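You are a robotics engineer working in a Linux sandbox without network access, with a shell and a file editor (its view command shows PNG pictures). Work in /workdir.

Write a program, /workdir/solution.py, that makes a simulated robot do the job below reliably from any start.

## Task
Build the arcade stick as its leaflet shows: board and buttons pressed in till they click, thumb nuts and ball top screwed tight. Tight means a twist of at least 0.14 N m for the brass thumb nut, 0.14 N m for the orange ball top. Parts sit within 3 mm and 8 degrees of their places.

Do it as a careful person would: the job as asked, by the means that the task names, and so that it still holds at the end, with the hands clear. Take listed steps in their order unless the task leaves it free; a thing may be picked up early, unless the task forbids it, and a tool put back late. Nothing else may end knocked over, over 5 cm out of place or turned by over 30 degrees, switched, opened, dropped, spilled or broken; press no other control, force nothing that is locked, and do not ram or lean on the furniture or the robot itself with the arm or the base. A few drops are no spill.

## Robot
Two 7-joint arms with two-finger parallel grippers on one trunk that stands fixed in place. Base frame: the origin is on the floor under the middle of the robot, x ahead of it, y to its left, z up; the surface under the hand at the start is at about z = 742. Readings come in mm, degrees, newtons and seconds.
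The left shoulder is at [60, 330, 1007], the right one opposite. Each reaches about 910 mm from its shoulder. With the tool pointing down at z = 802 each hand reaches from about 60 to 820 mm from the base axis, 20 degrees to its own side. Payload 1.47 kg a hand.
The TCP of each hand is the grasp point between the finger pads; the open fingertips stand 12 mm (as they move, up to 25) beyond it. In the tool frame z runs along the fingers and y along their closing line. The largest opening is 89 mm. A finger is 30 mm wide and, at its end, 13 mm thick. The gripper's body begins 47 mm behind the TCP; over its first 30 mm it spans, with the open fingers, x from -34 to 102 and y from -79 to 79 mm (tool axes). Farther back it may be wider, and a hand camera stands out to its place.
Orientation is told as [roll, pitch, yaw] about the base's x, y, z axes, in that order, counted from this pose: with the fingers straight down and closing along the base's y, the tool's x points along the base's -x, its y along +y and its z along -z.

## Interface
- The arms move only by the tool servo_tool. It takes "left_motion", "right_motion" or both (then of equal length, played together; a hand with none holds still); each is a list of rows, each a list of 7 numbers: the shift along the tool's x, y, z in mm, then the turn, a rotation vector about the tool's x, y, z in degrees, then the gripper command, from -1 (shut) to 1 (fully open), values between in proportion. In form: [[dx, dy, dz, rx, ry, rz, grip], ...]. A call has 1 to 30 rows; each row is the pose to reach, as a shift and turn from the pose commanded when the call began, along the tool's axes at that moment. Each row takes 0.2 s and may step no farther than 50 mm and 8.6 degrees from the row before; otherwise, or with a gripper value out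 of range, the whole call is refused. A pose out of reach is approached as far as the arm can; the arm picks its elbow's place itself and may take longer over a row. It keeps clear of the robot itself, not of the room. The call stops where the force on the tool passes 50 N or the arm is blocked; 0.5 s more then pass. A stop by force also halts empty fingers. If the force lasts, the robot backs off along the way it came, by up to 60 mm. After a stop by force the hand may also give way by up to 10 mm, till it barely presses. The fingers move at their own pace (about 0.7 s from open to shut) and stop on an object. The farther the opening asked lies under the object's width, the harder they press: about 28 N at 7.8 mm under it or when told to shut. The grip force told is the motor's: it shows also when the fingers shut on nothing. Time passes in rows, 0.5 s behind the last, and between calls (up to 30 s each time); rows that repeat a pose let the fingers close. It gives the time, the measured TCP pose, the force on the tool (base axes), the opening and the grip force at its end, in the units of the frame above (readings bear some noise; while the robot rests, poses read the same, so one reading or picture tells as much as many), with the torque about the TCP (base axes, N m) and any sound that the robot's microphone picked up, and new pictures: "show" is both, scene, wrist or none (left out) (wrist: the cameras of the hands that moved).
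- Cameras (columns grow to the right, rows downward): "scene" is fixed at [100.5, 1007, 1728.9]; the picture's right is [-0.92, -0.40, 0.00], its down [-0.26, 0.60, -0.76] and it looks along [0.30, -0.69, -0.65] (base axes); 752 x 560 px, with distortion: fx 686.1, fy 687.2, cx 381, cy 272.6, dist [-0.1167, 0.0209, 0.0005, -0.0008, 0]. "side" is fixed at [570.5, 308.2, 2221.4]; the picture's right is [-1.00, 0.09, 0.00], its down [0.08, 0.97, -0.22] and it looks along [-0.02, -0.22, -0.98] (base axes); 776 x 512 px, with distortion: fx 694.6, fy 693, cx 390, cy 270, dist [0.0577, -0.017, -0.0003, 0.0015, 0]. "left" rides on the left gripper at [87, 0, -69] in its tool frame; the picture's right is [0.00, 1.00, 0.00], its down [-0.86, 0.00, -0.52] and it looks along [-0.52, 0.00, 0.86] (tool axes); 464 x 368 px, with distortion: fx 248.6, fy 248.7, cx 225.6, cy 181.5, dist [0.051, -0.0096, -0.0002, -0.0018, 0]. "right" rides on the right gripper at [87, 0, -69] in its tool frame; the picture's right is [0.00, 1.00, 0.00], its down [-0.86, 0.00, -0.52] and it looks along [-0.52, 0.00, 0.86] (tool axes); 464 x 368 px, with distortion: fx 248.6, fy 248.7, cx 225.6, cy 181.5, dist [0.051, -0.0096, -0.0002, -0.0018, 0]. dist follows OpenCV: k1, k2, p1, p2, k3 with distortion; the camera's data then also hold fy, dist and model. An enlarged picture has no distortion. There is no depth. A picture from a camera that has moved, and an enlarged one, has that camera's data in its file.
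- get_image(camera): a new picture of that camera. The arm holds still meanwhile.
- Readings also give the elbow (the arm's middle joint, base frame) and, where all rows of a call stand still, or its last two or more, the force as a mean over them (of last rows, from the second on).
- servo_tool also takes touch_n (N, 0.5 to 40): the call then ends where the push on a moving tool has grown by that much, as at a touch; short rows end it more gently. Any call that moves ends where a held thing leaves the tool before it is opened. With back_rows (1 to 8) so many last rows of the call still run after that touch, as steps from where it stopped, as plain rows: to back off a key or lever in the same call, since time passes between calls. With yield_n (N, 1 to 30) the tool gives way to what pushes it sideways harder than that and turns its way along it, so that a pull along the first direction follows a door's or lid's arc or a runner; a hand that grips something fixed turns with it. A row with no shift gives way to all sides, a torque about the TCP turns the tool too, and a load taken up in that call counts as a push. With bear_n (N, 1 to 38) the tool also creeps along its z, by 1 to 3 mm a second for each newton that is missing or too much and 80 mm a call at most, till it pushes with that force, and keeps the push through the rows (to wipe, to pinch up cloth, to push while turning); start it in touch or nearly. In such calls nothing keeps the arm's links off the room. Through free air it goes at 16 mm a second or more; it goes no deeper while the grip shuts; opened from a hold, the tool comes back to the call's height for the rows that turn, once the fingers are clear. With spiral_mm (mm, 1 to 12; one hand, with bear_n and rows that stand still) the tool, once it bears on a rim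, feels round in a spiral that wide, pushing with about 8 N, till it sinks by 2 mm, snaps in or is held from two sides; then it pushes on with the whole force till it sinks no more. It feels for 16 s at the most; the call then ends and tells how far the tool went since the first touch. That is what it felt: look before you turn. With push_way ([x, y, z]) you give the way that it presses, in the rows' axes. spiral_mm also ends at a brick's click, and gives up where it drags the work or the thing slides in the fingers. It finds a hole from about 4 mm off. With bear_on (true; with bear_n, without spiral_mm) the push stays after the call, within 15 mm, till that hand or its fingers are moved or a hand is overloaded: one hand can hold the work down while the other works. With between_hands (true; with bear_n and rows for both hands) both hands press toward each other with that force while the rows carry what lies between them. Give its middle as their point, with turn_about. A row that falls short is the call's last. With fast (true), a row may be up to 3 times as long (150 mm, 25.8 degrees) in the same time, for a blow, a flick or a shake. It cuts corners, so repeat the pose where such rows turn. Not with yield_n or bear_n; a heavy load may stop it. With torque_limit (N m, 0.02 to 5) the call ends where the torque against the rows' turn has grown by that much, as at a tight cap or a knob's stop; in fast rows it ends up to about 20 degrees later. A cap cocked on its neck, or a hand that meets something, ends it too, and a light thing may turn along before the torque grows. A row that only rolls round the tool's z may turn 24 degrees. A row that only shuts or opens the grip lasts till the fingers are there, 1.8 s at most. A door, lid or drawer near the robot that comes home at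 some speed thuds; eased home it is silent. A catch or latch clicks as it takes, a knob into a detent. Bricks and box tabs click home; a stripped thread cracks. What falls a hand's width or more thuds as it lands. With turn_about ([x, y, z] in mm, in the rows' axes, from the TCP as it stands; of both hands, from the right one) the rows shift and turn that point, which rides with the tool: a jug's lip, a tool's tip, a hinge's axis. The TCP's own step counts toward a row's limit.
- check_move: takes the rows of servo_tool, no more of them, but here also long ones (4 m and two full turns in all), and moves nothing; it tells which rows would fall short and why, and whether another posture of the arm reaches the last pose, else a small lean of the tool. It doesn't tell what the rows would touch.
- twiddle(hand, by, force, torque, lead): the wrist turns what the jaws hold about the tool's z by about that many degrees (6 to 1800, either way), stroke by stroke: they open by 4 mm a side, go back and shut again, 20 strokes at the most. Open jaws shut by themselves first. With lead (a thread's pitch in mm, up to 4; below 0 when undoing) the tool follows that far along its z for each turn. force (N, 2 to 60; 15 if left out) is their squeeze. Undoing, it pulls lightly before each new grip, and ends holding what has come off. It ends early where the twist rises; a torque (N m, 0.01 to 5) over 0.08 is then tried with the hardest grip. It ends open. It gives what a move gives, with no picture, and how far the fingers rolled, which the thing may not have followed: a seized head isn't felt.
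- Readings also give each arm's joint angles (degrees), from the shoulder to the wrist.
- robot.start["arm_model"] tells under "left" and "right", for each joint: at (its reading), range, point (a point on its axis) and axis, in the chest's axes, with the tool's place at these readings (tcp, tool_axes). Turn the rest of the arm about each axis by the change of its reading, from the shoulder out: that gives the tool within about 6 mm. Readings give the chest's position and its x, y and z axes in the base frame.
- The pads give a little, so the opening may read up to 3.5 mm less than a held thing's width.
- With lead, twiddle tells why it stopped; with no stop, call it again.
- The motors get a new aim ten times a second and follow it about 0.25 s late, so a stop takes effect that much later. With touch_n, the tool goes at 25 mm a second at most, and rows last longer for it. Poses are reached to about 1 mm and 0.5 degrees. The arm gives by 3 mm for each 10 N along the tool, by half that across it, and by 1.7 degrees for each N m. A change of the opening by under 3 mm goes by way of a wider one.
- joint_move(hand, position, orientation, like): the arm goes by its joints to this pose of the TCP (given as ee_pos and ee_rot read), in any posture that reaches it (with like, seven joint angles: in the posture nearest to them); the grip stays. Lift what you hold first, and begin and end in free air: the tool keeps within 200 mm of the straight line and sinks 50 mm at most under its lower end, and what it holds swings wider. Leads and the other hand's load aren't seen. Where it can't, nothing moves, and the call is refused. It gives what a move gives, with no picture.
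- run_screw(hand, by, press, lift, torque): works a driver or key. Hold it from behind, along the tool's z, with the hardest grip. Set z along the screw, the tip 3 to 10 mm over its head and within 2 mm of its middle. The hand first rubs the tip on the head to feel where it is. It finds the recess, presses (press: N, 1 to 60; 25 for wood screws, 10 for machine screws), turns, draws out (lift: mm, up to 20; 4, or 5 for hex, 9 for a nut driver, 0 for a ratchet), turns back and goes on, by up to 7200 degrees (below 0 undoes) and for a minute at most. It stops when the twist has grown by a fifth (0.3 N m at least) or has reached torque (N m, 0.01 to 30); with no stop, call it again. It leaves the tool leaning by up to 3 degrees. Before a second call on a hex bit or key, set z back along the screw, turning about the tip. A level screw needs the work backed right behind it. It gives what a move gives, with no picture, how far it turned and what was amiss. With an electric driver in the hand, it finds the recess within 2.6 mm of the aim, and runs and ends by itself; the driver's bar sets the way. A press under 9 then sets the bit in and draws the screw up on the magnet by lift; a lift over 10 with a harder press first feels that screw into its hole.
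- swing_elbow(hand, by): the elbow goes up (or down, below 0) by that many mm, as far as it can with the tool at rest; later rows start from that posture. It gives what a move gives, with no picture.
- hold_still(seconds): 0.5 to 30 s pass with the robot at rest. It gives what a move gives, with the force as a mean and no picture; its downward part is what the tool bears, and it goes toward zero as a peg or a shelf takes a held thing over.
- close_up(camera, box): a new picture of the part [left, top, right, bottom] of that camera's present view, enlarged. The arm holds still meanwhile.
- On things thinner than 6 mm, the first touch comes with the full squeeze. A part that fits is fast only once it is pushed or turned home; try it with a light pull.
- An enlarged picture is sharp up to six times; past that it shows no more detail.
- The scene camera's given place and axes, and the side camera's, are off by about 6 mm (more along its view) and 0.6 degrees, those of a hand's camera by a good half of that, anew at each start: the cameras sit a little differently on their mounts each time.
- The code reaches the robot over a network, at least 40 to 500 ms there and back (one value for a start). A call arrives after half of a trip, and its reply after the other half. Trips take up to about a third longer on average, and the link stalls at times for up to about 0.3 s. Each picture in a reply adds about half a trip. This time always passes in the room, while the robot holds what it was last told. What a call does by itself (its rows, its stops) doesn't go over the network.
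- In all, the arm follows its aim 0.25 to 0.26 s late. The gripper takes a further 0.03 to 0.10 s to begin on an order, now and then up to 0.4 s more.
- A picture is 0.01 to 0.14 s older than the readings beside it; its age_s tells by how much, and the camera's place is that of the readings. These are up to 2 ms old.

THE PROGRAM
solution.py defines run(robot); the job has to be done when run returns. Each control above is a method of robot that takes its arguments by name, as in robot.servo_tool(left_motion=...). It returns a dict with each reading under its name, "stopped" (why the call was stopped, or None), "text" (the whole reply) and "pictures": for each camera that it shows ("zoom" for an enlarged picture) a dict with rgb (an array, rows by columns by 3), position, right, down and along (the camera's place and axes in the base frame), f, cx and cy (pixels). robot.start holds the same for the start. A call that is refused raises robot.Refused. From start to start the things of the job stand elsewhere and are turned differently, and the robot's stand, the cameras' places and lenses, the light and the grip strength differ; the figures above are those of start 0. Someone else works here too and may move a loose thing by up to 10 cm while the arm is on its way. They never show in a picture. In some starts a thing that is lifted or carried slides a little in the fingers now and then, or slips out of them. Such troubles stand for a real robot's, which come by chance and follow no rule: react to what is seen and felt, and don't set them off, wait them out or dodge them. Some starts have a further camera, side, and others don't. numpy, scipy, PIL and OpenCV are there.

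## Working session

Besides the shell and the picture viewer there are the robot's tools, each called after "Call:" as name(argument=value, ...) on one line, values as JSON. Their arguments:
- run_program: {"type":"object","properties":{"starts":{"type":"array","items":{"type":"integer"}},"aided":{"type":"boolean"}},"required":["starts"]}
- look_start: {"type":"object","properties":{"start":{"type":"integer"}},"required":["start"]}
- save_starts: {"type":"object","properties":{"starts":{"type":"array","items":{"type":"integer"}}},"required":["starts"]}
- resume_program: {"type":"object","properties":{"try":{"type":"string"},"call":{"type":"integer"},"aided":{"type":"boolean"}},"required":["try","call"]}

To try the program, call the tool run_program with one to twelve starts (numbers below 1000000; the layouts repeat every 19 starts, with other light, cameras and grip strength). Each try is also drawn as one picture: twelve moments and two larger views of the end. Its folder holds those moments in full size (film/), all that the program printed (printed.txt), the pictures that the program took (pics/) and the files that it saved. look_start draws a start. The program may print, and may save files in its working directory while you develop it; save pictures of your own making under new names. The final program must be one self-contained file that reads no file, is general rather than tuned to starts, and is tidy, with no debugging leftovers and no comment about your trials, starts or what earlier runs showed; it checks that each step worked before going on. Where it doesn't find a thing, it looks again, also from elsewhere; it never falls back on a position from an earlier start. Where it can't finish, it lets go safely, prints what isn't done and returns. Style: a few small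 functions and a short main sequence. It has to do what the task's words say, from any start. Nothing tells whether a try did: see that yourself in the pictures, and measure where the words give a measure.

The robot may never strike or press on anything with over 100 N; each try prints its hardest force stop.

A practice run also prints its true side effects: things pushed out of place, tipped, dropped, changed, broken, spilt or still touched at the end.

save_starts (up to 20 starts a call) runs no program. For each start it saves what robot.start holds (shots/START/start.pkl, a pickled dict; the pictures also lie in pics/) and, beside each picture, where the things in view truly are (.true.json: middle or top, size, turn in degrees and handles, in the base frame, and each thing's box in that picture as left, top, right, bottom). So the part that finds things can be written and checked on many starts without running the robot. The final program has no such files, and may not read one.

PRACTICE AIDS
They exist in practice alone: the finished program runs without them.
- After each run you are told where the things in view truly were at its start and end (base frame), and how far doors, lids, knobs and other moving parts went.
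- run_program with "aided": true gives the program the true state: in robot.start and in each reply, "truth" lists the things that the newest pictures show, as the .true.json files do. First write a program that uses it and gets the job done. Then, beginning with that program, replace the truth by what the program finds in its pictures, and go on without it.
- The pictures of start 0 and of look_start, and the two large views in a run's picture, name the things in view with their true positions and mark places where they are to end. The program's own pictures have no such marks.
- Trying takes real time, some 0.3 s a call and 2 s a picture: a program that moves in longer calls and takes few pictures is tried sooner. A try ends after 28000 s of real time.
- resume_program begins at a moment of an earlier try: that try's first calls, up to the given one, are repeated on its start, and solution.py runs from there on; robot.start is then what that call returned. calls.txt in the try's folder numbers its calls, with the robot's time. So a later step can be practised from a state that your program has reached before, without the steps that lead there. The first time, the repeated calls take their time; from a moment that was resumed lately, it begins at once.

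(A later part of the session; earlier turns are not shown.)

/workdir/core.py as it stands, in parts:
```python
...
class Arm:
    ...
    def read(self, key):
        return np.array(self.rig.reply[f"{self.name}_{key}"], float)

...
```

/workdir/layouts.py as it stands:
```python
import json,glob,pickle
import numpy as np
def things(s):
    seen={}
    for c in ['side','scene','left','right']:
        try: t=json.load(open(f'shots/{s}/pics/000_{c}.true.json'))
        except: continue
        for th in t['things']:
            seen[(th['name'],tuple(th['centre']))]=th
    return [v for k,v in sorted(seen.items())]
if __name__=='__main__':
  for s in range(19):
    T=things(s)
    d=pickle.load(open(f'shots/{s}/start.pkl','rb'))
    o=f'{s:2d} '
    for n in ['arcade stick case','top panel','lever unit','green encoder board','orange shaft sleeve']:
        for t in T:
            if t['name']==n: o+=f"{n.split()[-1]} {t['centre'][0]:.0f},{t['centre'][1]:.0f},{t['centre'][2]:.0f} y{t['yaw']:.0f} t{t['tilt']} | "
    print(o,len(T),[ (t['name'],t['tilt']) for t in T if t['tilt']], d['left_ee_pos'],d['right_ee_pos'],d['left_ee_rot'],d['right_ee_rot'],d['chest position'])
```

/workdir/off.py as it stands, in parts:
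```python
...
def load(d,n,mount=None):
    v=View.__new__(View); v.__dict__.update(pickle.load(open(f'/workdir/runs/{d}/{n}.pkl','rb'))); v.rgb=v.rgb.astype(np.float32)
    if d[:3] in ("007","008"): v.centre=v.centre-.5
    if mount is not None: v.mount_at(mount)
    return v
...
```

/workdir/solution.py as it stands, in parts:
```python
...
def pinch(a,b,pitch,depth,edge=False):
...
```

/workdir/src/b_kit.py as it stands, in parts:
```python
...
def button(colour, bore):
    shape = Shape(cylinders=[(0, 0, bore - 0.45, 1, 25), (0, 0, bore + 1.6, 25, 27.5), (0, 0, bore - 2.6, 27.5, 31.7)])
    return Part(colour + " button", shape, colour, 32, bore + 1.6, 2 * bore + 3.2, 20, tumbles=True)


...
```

```bash
cd /workdir/runs && for s in 7 0 16 3 8 18 2; do echo "== $s"; grep -E '^(in|shut|lifted [0-9\[]|over|near|down|placed)' 016_start$s/log.txt | grep -v 'lifted \[[0-9]*\] t' | head -9 | sed -E 's/\[[0-9]+\] t [0-9.]+ //; s/ +/ /g' | cut -c1-190 | grep -vE '^(over|shut).*F '; done
```

```text
== 7
in [383.3 181.8 783.3] [ 0. 45. -33.5] F [0.5 0.3 0.3] T [ 0.01 -0.02 -0.03] open 27.6 0.1 
lifted [384.58 192.68 775.95] yaw -92.1 tilt 0.1 0.74 moved [ 0.33 -0.19 0.08] yaw -2.4 tilt 0.1 in case [-317.47 24.35 33.95] yaw -4.8 tilt 0.1
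over [ 375.47 -126.21 851.38] yaw -87.3 tilt 0.1 0.78 moved [ 0.06 -0.11 -0.11] yaw 0.0 tilt 0.2 in case [ 0.64 0.44 109.38] yaw 0.1 tilt 0.1
near [ 375.26 -125.84 817.73] yaw -87.2 tilt 0.2 0.78 moved [-0.07 0.09 -0.06] yaw 0.1 tilt 0.2 in case [ 0.26 0.25 75.73] yaw 0.1 tilt 0.2
down [ 374.7 -137.3 814.2] [ 0.3 45.2 -28.5] F [-0.3 0.5 1.2] T [ 0.05 0. -0.06] open 16.0 27.8 
down [ 375.34 -125.82 791.71] yaw -87.2 tilt 0.1 0.73 moved [ 0.03 0.04 -0.04] yaw 0.0 tilt 0.2 in case [ 0.25 0.33 49.71] yaw 0.1 tilt 0.1
placed [ 0.24 0.85 49.61] yaw 0.2 tilt 0.1 0.8177083333333334
== 0
in [316.5 120. 785.6] [ -0.1 34.5 -89.9] F [-0.8 0.1 0.2] T [0.02 0. 0.01] open 41.3 0.1 
lifted [380.53 112.24 775.17] yaw -91.6 tilt 1.1 0.87 moved [ 2.12 -0.08 -1.28] yaw -1.7 tilt 0.8 in case [-274.75 7.92 33.17] yaw -2.0 tilt 1.1
over [ 374.76 -162.42 852.63] yaw -89.5 tilt 0.1 0.89 moved [ 0.04 0.04 -0.09] yaw 0.0 tilt 0.2 in case [ -0.14 0.26 110.63] yaw 0.1 tilt 0.1
near [ 374.76 -163.39 818.23] yaw -89.5 tilt 0.1 0.89 moved [-0.06 -0. -0.02] yaw -0.0 tilt 0.1 in case [ 0.83 0.25 76.23] yaw 0.1 tilt 0.1
down [ 310. -157.9 816.4] [ 1.6 34.6 -87. ] F [ 0.8 -0.6 -0.9] T [0.03 0.02 0.02] open 32.4 28.6 stopped in row 12 (right hand): the force on the tool changed by as much as was asked; the co
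down [ 374.14 -162.7 792.13] yaw -89.6 tilt 0.2 0.88 moved [ 0.02 0.02 -0.06] yaw 0.0 tilt 0.2 in case [ 0.14 -0.36 50.13] yaw -0.0 tilt 0.2
placed [ 0.27 0.31 49.71] yaw 0.0 tilt 0.2 0.9269949066213922
== 16
in [326. 172.8 786. ] [ 0.1 45.1 -89.4] F [ 0.2 -0.5 -1. ] T [ 0.01 -0.03 0.01] open 19.3 0.1 
lifted [339.51 169.4 776.3 ] yaw -89.9 tilt 0.1 0.91 moved [ 0.94 0.05 -0.39] yaw 0.0 tilt 0.1 in case [-297.96 -48.32 34.3 ] yaw 4.1 tilt 0.1
over [ 367.63 -131.97 851.73] yaw -94.2 tilt 0.1 0.86 moved [0.05 0.02 0.03] yaw 0.0 tilt 0.1 in case [ 0.71 0.77 109.73] yaw -0.1 tilt 0.1
near [ 365.29 -130.15 818.38] yaw -94.2 tilt 0.1 0.84 moved [-0.02 -0.04 -0.05] yaw -0.0 tilt 0.1 in case [-0.94 -1.69 76.38] yaw -0.2 tilt 0.1
down [ 353.2 -126.1 816.6] [ -0.1 45. -93.8] F [ 0.4 -0.1 0.3] T [ 0.08 0. -0.04] open 7.5 27.9 stopped in row 11 (right hand): the force on the tool changed by as much as was asked; the com
down [ 366.61 -130.51 791.65] yaw -94.0 tilt 0.0 0.85 moved [-0.03 0.07 0. ] yaw 0.1 tilt 0.2 in case [-0.67 -0.35 49.65] yaw -0.0 tilt 0.0
placed [-0.96 0.21 49.42] yaw -0.0 tilt 0.2 0.871404399323181
== 3
in [344.3 140.7 783.2] [ -0.4 45.3 -98.6] F [-0.2 0.4 0.7] T [-0.02 -0.01 0.01] open 21.7 0.0 
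lifted [348.46 172.37 774.63] yaw -98.6 tilt 0.3 0.89 moved [-0.16 0.72 0.05] yaw -0.4 tilt 0.1 in case [-292.87 -34.46 32.63] yaw -7.3 tilt 0.3
over [ 376.44 -121.8 852.62] yaw -91.6 tilt 0.1 0.88 moved [ 0.03 -0.01 -0.07] yaw 0.0 tilt 0.1 in case [ 0.56 0.54 110.62] yaw -0.2 tilt 0.1
near [ 376.63 -121.65 817.76] yaw -91.1 tilt 0.4 0.89 moved [-0. -0.03 -0.03] yaw -0.0 tilt 0.0 in case [ 0.4 0.72 75.76] yaw 0.3 tilt 0.4
down [ 375.8 -154.2 816.2] [ -0.7 45.4 -91.7] F [-1.1 0.4 0.3] T [ 0.05 -0.07 0.03] open 7.8 27.6 stopped in row 11 (right hand): the force on the tool changed by as much as was asked; the c
down [ 376.32 -121.86 791.89] yaw -91.4 tilt 0.1 0.91 moved [ 0.01 -0.04 0.03] yaw 0.1 tilt 0.1 in case [ 0.61 0.42 49.89] yaw -0.0 tilt 0.1
placed [ 0.29 0.51 49.87] yaw -0.0 tilt 0.1 0.9101497504159733
== 8
in [411.3 -2.4 782.3] [ 0.1 40. -122.2] F [0.6 0.6 0.2] T [0.02 0.01 0.03] open 46.1 0.1 
lifted [421.18 10.52 774.07] yaw -89.3 tilt 0.9 0.9 moved [-1.15 0.88 -0.85] yaw -1.6 tilt 0.6 in case [-306.38 19.77 32.07] yaw -0.3 tilt 0.9
over [ 407.79 -296.22 851.32] yaw -88.8 tilt 0.3 0.88 moved [ 0.1 -0.08 -0.17] yaw 0.0 tilt 0.3 in case [ 0.07 0.92 109.32] yaw 0.2 tilt 0.3
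near [ 406.15 -295.72 817.93] yaw -88.8 tilt 0.4 0.91 moved [-0.01 0.01 0. ] yaw 0.0 tilt 0.1 in case [-0.45 -0.72 75.93] yaw 0.2 tilt 0.4
down [ 398.1 -309.4 815.2] [ 0.3 41.2 -121.6] F [-1. 1.1 0.5] T [-0.15 -0.11 -0.1 ] open 35.5 25.9 stopped in row 11 (right hand): the force on the tool changed by as much as was asked; the 
down [ 407.74 -296.63 791.81] yaw -88.7 tilt 0.0 0.86 moved [ 0.05 -0.06 -0.18] yaw 0.1 tilt 0.2 in case [ 0.48 0.86 49.81] yaw 0.2 tilt 0.0
placed [ 0.36 1. 49.75] yaw 0.3 tilt 0.1 0.9083191850594228
== 18
in [482.1 226. 780.7] [ 0. 44.9 -91.4] F [-0.5 -0.1 -0.3] T [ 0.02 -0.03 -0.01] open 70.9 0.1 
lifted [432.67 219.98 774.09] yaw -90.4 tilt 1.2 0.79 moved [ 1.41 -0.27 -1.28] yaw 1.1 tilt 0.4 in case [-291.35 -8.04 32.09] yaw 4.0 tilt 1.2
over [418.94 -71.47 852.14] yaw -94.3 tilt 0.0 0.8 moved [ 0.05 -0. 0.02] yaw 0.0 tilt 0.1 in case [ 0.3 0.41 110.14] yaw 0.0 tilt 0.0
near [418.89 -71.67 819.44] yaw -94.3 tilt 0.0 0.79 moved [0.04 0.05 0.12] yaw 0.1 tilt 0.1 in case [ 0.51 0.38 77.44] yaw 0.1 tilt 0.0
down [469.7 -68.7 812.3] [ -1.6 44.9 -96.4] F [ 0.8 -1.5 0. ] T [ 0.03 -0.13 -0.04] open 59.7 25.7 stopped in row 10 (right hand): the force on the tool changed by as much as was asked; the 
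down [419.15 -70.67 791.55] yaw -94.3 tilt 0.1 0.76 moved [-0.01 0.02 -0.05] yaw -0.0 tilt 0.2 in case [-0.51 0.57 49.55] yaw 0.1 tilt 0.1
placed [-0.93 1.05 48.98] yaw 0.1 tilt 0.3 0.7845394736842105
== 2
in [340.1 93.1 832.6] [ 0.9 28.7 10.2] F [ 0.1 0.2 -0.1] T [-0.04 -0.02 -0.01] open 19.7 0.2 right hand out of reach, approached as far as the arm can: row 5 (row 5: joint 1 at its end (1 is
lifted [357.67 115.74 761.77] yaw -98.6 tilt 0.1 0.89 moved [ 0.14 -0.76 -15.63] yaw -0.0 tilt 0.1 in case [-297.83 -14.49 19.77] yaw -10.9 tilt 0.1
```

```bash
cd /workdir/runs && for s in 17 5 14; do echo "== $s"; grep -E '^cand' 016_start$s/log.txt | sed -E 's/np.float64//g; s/([0-9]\.[0-9])[0-9]+/\1/g; s/right hand would fall short//; s/\(1 is at the shoulder\)//; s/; (no clear|another).*//' | cut -c1-170; done
```

```text
== 17
cand -165.8 -157.6 12.0 [(222.2), (177.5)] : row 4, 10, 11, 12, 13 (row 4: the arm would meet the robot's body; short by 13.0 mm and 7.0 degrees
cand 14.1 -337.6 12.0 [(41.1), (357.6)] : row 4, 5, 6, 10, 11 (row 4: joint 1 at its end ; short by 14.0 mm and 2.0 degrees
== 5
cand -158.9 15.9 13.2 [(211.9), (0.7)] : row 5 (row 5: the arm would meet the robot's body; short by 40.0 mm and 0.0 degrees
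cand 21.0 -164.0 13.2 [(31.0), (180.7)] : row 4, 5, 6, 7 (row 4: joint 1 at its end ; short by 33.0 mm and 4.0 degrees
cand -270.1 -95.2 12.6 [(319.5), (115.5)] : row 3, 4, 5, 6, 7, 8, 9, 10 (row 3: joint 7 at its end ; short by 14.0 mm and 52.0 degrees
cand -90.1 -275.2 12.6 [(138.4), (297.7)] : row 10, 11, 12 (row 10: joint 7 at its end ; short by 4.0 mm and 43.0 degrees
cand -213.8 -38.9 17.8 [(265.5), (55.9)] : row 4, 5, 6, 7 (row 4: joint 7 at its end ; short by 13.0 mm and 48.0 degrees
cand -33.8 -218.9 17.8 [(83.8), (237.9)] : row 12 (row 12: the arm would meet the robot's body; short by 40.0 mm and 290.0 degrees
cand -124.8 -309.9 37.8 [(175.6), (328.5)] : row 9, 10, 11 (row 9: joint 1, 7 at its end ; short by 4.0 mm and 39.0 degrees
cand -304.8 -129.9 37.8 [(355.7), (147.3)] : row 3, 4, 8, 9, 10, 11 (row 3: joint 7 at its end ; short by 8.0 mm and 28.0 degrees
== 14
cand -158.4 -331.1 13.2 [(225.9), (359.4)] : row 4, 5, 8, 9, 10 (row 4: the arm would meet the robot's body; short by 25.0 mm and 12.0 degrees
cand 21.5 -151.1 13.2 [(44.7), (179.4)] : row 4, 5, 6, 7, 11, 12 (row 4: joint 1 at its end ; short by 72.0 mm and 8.0 degrees
cand -269.6 -82.3 12.6 [(333.4), (114.4)] : row 3, 4, 6, 7, 8, 9 (row 3: joint 7 at its end ; short by 11.0 mm and 41.0 degrees
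cand -89.6 -262.3 12.6 [(152.7), (296.8)] : row 10, 11 (row 10: joint 7 at its end ; short by 4.0 mm and 36.0 degrees
cand -213.3 -26.0 17.8 [(279.1), (54.6)] : row 4, 5, 6, 7 (row 4: joint 7 at its end ; short by 12.0 mm and 43.0 degrees
cand -33.3 -206.0 17.8 [(97.6), (236.8)] : row 12, 13 (row 12: joint 6, 7 at its end ; short by 38.0 mm and 237.0 degrees
cand -124.3 -297.0 37.8 [(189.5), (327.3)] : row 5, 9, 10 (row 5: the arm would meet the robot's body; short by 45.0 mm and 0.0 degrees
cand 55.6 -117.0 37.8 [(9.2), (146.0)] : row 3, 4, 5, 6, 7, 8, 12 (row 3: joint 1 at its end ; short by 31.0 mm and 6.0 degrees
```

```bash
cd /workdir/runs && f() { sed -E 's/\[[0-9]+\] t ([0-9.]+) /t\1 /; s/ +/ /g; s/stopped in row [0-9]+ \(right hand\): //; s/ T \[[^]]*\]//' | cut -c1-$1; }; echo == 7; awk '/^placed/{p=1} p' 016_start7/log.txt | grep -E '^(touch|button at|rests|bear|press)' | head -8 | f 200; echo == 3;  awk '/^placed/{p=1} p' 016_start3/log.txt | grep -E '^(touch|button at|rests|bear|press)' | f 150 | head -34; echo == 0;  awk '/^placed/{p=1} p' 016_start0/log.txt | grep -E 'stopped|snap|click|rests' | f 200; echo == 8; awk '/^placed/{p=1} p' 016_start8/log.txt | head -9 | f 230
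```

```text
== 7
touch t110.0 [ 379.4 -115.1 826.3] [ -0.3 0.1 -90. ] F [-0.3 0.1 -1. ] open 32.9 27.3 
button at [-10.11 3.87 -9.25] yaw -3.0 tilt 0.7
rests at [-10.93 3.88 -19.81] yaw 0.0 tilt 0.2 0.5771428571428572
bear 10 tip 11.3 t117.1 [ 380.3 -114.4 827.7] [ 0.3 0. -89.6] F [-1.5 -1.7 10.3] open 0.0 22.3 heard: snap
bear 20 tip 11.3 t119.0 [ 380.3 -114.4 827.7] [ 0.3 0. -89.6] F [-3.8 -4.5 19.7] open 0.0 21.8 
bear 30 tip 11.2 t120.8 [ 380.3 -114.4 827.6] [ 0.2 0. -89.5] F [-6.7 -8.9 31.3] open 0.0 22.0 
rests at [-11.27 3.92 -21.2 ] yaw -0.0 tilt 0.1 0.5649717514124294
touch t150.2 [ 340.6 -115.9 827. ] [ 0.1 -0.1 -90. ] F [ 0.9 0.1 -0.2] open 33.5 28.1 
== 3
touch t94.6 [ 382.2 -111.8 825.3] [ 0.1 -0.1 -89.9] F [0.6 0.1 0.4] open 33.2 28.1 
button at [-11.4 5.7 -9.56] yaw 1.8 tilt 0.0
rests at [ -7.29 5.71 -24.16] yaw 0.0 tilt 0.2 0.3693181818181818
press 0 tip 11.4 t100.6 [ 382.4 -110.2 827.8] [ -0.2 -0.2 -90. ] F [ 0.6 -2.2 4.7] open 0.0 22.6 stops so far: 1, the hardest at 50 N
press 1 tip 11.4 t101.6 [ 382.5 -110.1 827.8] [ -0.2 -0.2 -89.9] F [-3.1 -3.4 13.1] open 0.0 22.0 stops so far: 1, the hardest at 50 N
press 2 tip 11.3 t102.5 [ 382.5 -110.2 827.7] [ -0.1 -0.1 -89.9] F [-2.8 -3.6 17. ] open 0.0 21.5 stops so far: 1, the hardest at 50 N
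press 3 tip 11.3 t103.5 [ 382.5 -110.1 827.7] [ -0.1 -0.2 -89.9] F [-4.9 -6.5 24.6] open 0.0 21.5 stops so far: 1, the hardest at 50 N
press 4 tip 11.3 t104.4 [ 382.5 -110.1 827.7] [ -0.1 -0.2 -89.9] F [-7.2 -7. 29.3] open 0.0 21.7 stops so far: 1, the hardest at 50 N
press 5 tip 11.2 t105.4 [ 382.5 -110.1 827.6] [ -0.1 -0.3 -89.9] F [ -7.6 -10.7 34.3] open 0.0 22.2 stops so far: 1, the hardest at 50 N
rests at [ -9.54 5.38 -23.57] yaw -0.0 tilt 0.3 0.4067796610169492
touch t129.7 [ 343.4 -110.5 826. ] [ 0. 0. -90.1] F [ 0.1 0.3 -0.2] open 33.0 27.7 stops so far: 1, the hardest at 50 N
button at [ -9.99 -33.02 -9.19] yaw 1.1 tilt 0.4
rests at [ -8.22 -33.3 -21.36] yaw 0.0 tilt 0.3 0.3142857142857143
press 0 tip 11.3 t135.0 [ 344. -110.1 827.7] [ 0. 0. -90.1] F [-2.5 -1. 4.6] open 0.0 21.1 heard: snap | stops so far: 1, the hardest at 50 N
press 1 tip 11.3 t136.0 [ 344.2 -109.6 827.7] [ 0. 0. -90.1] F [-2.2 -2. 10.2] open 0.0 22.1 stops so far: 1, the hardest at 50 N
press 2 tip 11.2 t136.9 [ 344.2 -109.6 827.6] [ 0.1 0. -90. ] F [-4.1 -3. 17.7] open 0.0 21.6 stops so far: 1, the hardest at 50 N
press 3 tip 11.2 t137.9 [ 344.3 -109.6 827.6] [ 0. -0.2 -90.1] F [-6.1 -7.3 23.9] open 0.0 21.9 stops so far: 1, the hardest at 50 N
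press 4 tip 11.1 t138.8 [ 344.3 -109.5 827.5] [ 0. -0.2 -90.1] F [ -6.8 -11.2 31.2] open 0.0 22.0 stops so far: 1, the hardest at 50 N
press 5 tip 11.1 t139.8 [ 344.3 -109.6 827.5] [ 0.1 -0.1 -90. ] F [ -7.2 -10.3 39.2] open 0.0 22.3 stops so far: 1, the hardest at 50 N
rests at [-10.05 -33.08 -21.24] yaw 0.0 tilt 0.1 0.6818181818181818
touch t161.6 [ 395.4 -146.5 834.4] [ 0.1 0.2 -89.9] F [-0.3 -1.5 -1.5] open 32.7 27.4 stops so far: 1, the hardest at 50 N | the force on the tool cha
button at [25.21 19.04 0.32] yaw 1.2 tilt 0.2
rests at [ 24.9 19.03 -20.23] yaw -0.0 tilt 0.1 0.7485714285714286
press 0 tip 11.9 t167.0 [ 396.4 -147.6 828.3] [ 0. -0.1 -89.9] F [-0.4 -0.7 0.8] open 0.1 23.2 heard: snap | stops so far: 1, the hardest at 50 N
press 1 tip 11.5 t167.9 [ 396.6 -147.9 827.9] [ 0. -0.1 -89.9] F [-1. -1. 3.6] open 0.1 22.0 stops so far: 1, the hardest at 50 N
press 2 tip 11.4 t168.9 [ 396.6 -147.7 827.8] [ 0.1 -0.1 -90. ] F [-0.9 -3.6 9.3] open 0.1 22.0 stops so far: 1, the hardest at 50 N
press 3 tip 11.3 t169.8 [ 396.7 -147.6 827.7] [ 0. -0.3 -90. ] F [-4.6 -8.4 18.2] open 0.1 22.0 stops so far: 1, the hardest at 50 N
press 4 tip 11.4 t170.8 [ 396.7 -147.7 827.8] [ 0. -0.2 -89.9] F [-4.6 -8.2 21.9] open 0.1 22.1 stops so far: 1, the hardest at 50 N
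press 5 tip 11.3 t171.7 [ 396.7 -147.6 827.7] [ 0. -0.2 -89.9] F [ -5.2 -10.4 29.2] open 0.1 22.5 stops so far: 1, the hardest at 50 N
press 6 tip 11.2 t172.7 [ 396.7 -147.5 827.6] [ 0. -0.4 -89.9] F [ -8.1 -14.7 33.6] open 0.1 22.2 stops so far: 1, the hardest at 50 N
rests at [ 25.11 17.84 -21.36] yaw -0.0 tilt 0.2 0.7241379310344828
== 0
rests at [-10.41 4.83 -20.36] yaw -0.0 tilt 0.2 0.7085714285714285
press 0 tip 11.3 t126.0 [ 380. -153.1 827.7] [ 0.3 0.2 -89.8] F [ 0.5 -1.5 1.6] open 0.0 22.4 heard: snap
rests at [-10.1 4.44 -21.64] yaw 0.0 tilt 0.1 0.7068965517241379
at grasp t152.2 [ 724.3 -418.7 818.9] [-1.8 -2.5 -0.1] F [-0.8 1.5 1. ] open 46.8 0.0 stops so far: 2, the hardest at 58 N | the force on the tool changed by as much as was asked; the commanded pose n
rests at [ -2.99 -32.42 -40.11] yaw -0.0 tilt 0.5 0.37714285714285717
rests at [ -2.8 -31.45 -36.1 ] yaw -0.0 tilt 0.4 0.41714285714285715
rests at [ 25.55 18.41 -20.05] yaw -0.0 tilt 0.1 0.7085714285714285
press 1 tip 11.3 t214.4 [ 394.6 -188.3 827.7] [ 0. 0.2 -89.8] F [-1.5 -1.8 6.5] open 0.1 22.3 heard: snap | stops so far: 2, the hardest at 58 N
rests at [ 25.77 18.53 -21.59] yaw -0.0 tilt 0.2 0.6896551724137931
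== 8
placed [ 0.36 1. 49.75] yaw 0.3 tilt 0.1 0.9083191850594228
nut [501.55 183.46 742. ] yaw 71.0 tilt 0.0 0.46
at grasp t99.1 [500.7 183.9 771.9] [ 0. -0.2 0.4] F [-0.6 0.7 -0.1] open 35.7 0.1 
shut t100.2 [500.9 183.5 771.6] [-0.1 -0.2 -0.2] F [-0.3 -0.4 0.5] open 21.6 28.3 
lifted t101.6 [501.9 182.2 795.8] [-0.1 -0.2 -0.2] F [ 0. -0.5 -0.1] open 0.3 19.7 
nut held [-0.55 0.01 29.6 ] [-0.55 0.01 29.6 ] [0. 0. 0.] 0.0
panel [ 408.18 -296.73 792. ] yaw -88.8 tilt 0.0 0.87
above t113.9 [ 478.7 -411.9 839.4] [ 0. -0.4 -120.3] F [0.2 0.3 0.3] open 0.3 20.0 
bear t116.2 [ 478.8 -412.6 832.4] [ 0. -0.3 -120.4] F [-2.4 0. 4.2] open 0.3 19.7 
```

```bash
cd /workdir/runs && grep -n -B2 -A3 'stops so far: 1' 016_start0/log.txt | head -8 | cut -c1-330; sed -n '1,400p' 016_start0/calls.txt | grep -n -i -E 'stop|force' | cut -c1-260 | head; ls 016_start0/film; cat 016_start0/printed.txt | head
```

```text
00_0s.png
01_20s.png
02_34s.png
03_52s.png
04_71s.png
05_90s.png
06_103s.png
07_122s.png
08_145s.png
09_171s.png
10_193s.png
11_223s.png
```

```bash
cd /workdir && python3 - <<'EOF'
import cv2,numpy as np,os
ims=[]
for s in (0,4,5,9):
    f=f'shots/{s}/pics/000_scene.png'; im=cv2.imread(f); ims.append(im[40:440,100:660])
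cv2.imwrite('v/a.png',np.vstack([np.hstack(ims[:2]),np.hstack(ims[2:])]))
EOF
```

```text
(no output)
```

View /workdir/v/a.png

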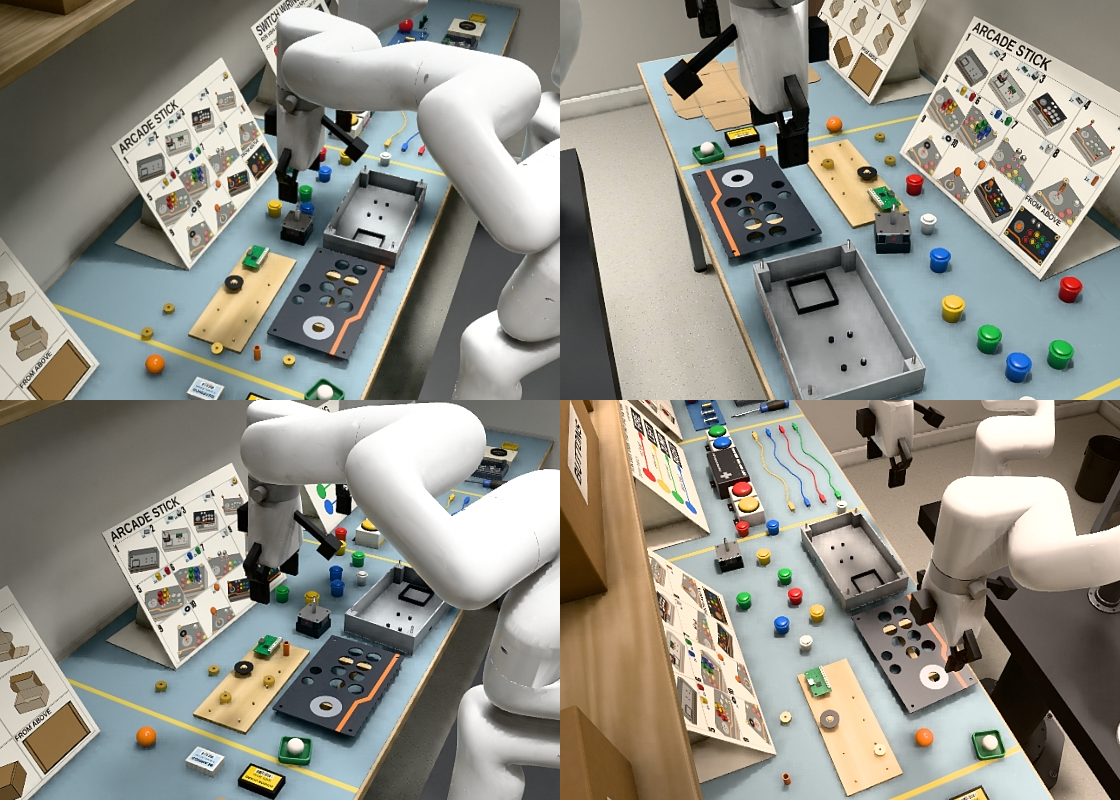

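```bash
cd /workdir/runs/016_start0 && awk '$0 ~ /1[34][0-9]\.[0-9]|15[0-2]\.[0-9]/' calls.txt | cut -c1-150 | tail -16; grep -n -B3 -A2 'at grasp.*152' log.txt | cut -c1-200; python3 - <<'EOF'
import cv2,glob,numpy as np
a=cv2.imread('film/08_145s.png'); f=sorted(glob.glob('*button.jpg'))[1]; b=cv2.imread(f); print(a.shape,f)
cv2.imwrite('/workdir/v/a.png',np.hstack([a,cv2.resize(b,(int(464*a.shape[0]/374),a.shape[0]))]))
EOF
```

```text
91 132.3 s servo_tool
92 133.5 s servo_tool
93 135.0 s servo_tool
94 135.3 s close_up
95 136.9 s servo_tool
96 140.1 s servo_tool
97 141.7 s servo_tool
98 142.1 s close_up
99 143.9 s servo_tool
100 145.2 s servo_tool
101 146.2 s servo_tool
102 147.2 s servo_tool
103 148.3 s servo_tool
104 149.7 s servo_tool
105 150.9 s servo_tool
106 152.2 s servo_tool
34-press 6 tip 11.1 [209] t 133.5 [ 380.2 -152.8  827.5] [  0.5   0.2 -89.7] F [-5.9 -8.6 34.6] T [-0.21  0.27  0.04] open 0.0 21.7 
35-rests at [-10.1    4.44 -21.64] yaw 0.0 tilt 0.1 0.7068965517241379
36-button [ 718.15 -419.36  742.  ] yaw 163.0 tilt 0.0 0.77
37:at grasp [235] t 152.2 [ 724.3 -418.7  818.9] [-1.8 -2.5 -0.1] F [-0.8  1.5  1. ] T [-0.03 -0.03 -0.02] open 46.8 0.0 stops so far: 2, the hardest at 58 N | stopped in row 2 (right hand): the force
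38-shut [237] t 153.7 [ 723.4 -419.2  818.8] [-1.1 -2.1 -0.2] F [-0.4 -0.2 -0.5] T [ 0.04 -0.03 -0.01] open 0.2 22.3 stops so far: 2, the hardest at 58 N
39-lifted [240] t 155.1 [ 724.  -418.3  843.9] [-1.1 -2.1 -0.1] F [ 0.3 -0.4  0.2] T [-0.02  0.   -0.03] open 0.2 22.8 stops so far: 2, the hardest at 58 N
(400, 640, 3) 013_button.jpg
```

View /workdir/v/a.png

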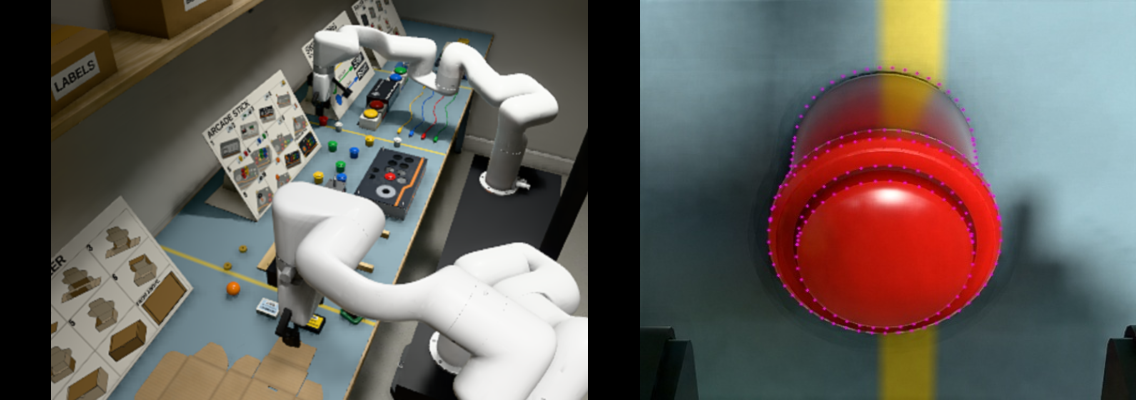

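```bash
cd /workdir
cp solution.py exp016.py; python3 - <<'EOF'
import json,numpy as np,cv2
def ray(c,p):
    d=json.load(open(f'start0/pics/000_{c}.json')); K=np.array([[d['f'],0,d['cx']],[0,d['fy'],d['cy']],[0,0,1]])
    u=cv2.undistortPoints(np.float32([[p]]),K,np.array(d['dist']))[0,0]
    return np.array(d['position']),u[0]*np.array(d['right'])+u[1]*np.array(d['down'])+np.array(d['along'])
def hit(r,o,n): return r[0]+r[1]*((o-r[0])@n)/(r[1]@n)
o,a=ray('side',(233,20)); _,b=ray('side',(246,500)); n=np.cross(a,b)
for p in [(0,178),(200,72),(0,165)]: print('shelf',hit(ray('scene',p),o,n).round())
def tri(p,q):
    (o,a),(o2,b)=ray('scene',p),ray('side',q); t=np.linalg.lstsq(np.c_[a,-b],o2-o,rcond=None)[0]; return (o+a*t[0]).round()
print('leaflet foot',tri((290,310),(327,347)),'top',tri((210,172),(222,352)))
print(hit(ray('side',(325,145)),np.array([0,0,742]),np.array([0,0,1])).round(),hit(ray('side',(315,85)),np.array([0,0,742]),np.array([0,0,1])).round())
EOF
python3 - <<'EOF'
exec(open('/workdir/layouts.py').read().split("if __name__")[0])
for s in range(19):
    o=[]
    for t in things(s):
        c=np.array(t['centre'][:2]); d=min(np.linalg.norm(c-(60,330)),np.linalg.norm(c-(60,-330)))
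        if d>670: o.append((t['name'].split()[0],c.round().tolist(),round(d)))
    if o: print(s,o)
EOF
```

```text
shelf [ 758.  590. 1317.]
shelf [ 761.  198. 1278.]
shelf [ 755.  586. 1332.]
leaflet foot [689. 131. 731.] top [ 819.  147. 1048.]
[ 664. -326.  742.] [ 677. -475.  742.]
4 [('brass', [744.0, 136.0], 711), ('brass', [766.0, 226.0], 714), ('green', [730.0, -401.0], 674), ('green', [667.0, 12.0], 685), ('red', [741.0, 31.0], 744), ('red', [826.0, -306.0], 766)]
6 [('green', [730.0, -295.0], 671), ('lever', [664.0, -39.0], 670)]
8 [('brass', [755.0, 157.0], 716)]
9 [('brass', [700.0, 12.0], 715), ('brass', [729.0, 233.0], 676), ('brass', [796.0, 218.0], 744), ('orange', [736.0, 132.0], 704)]
12 [('brass', [733.0, 323.0], 673)]
```

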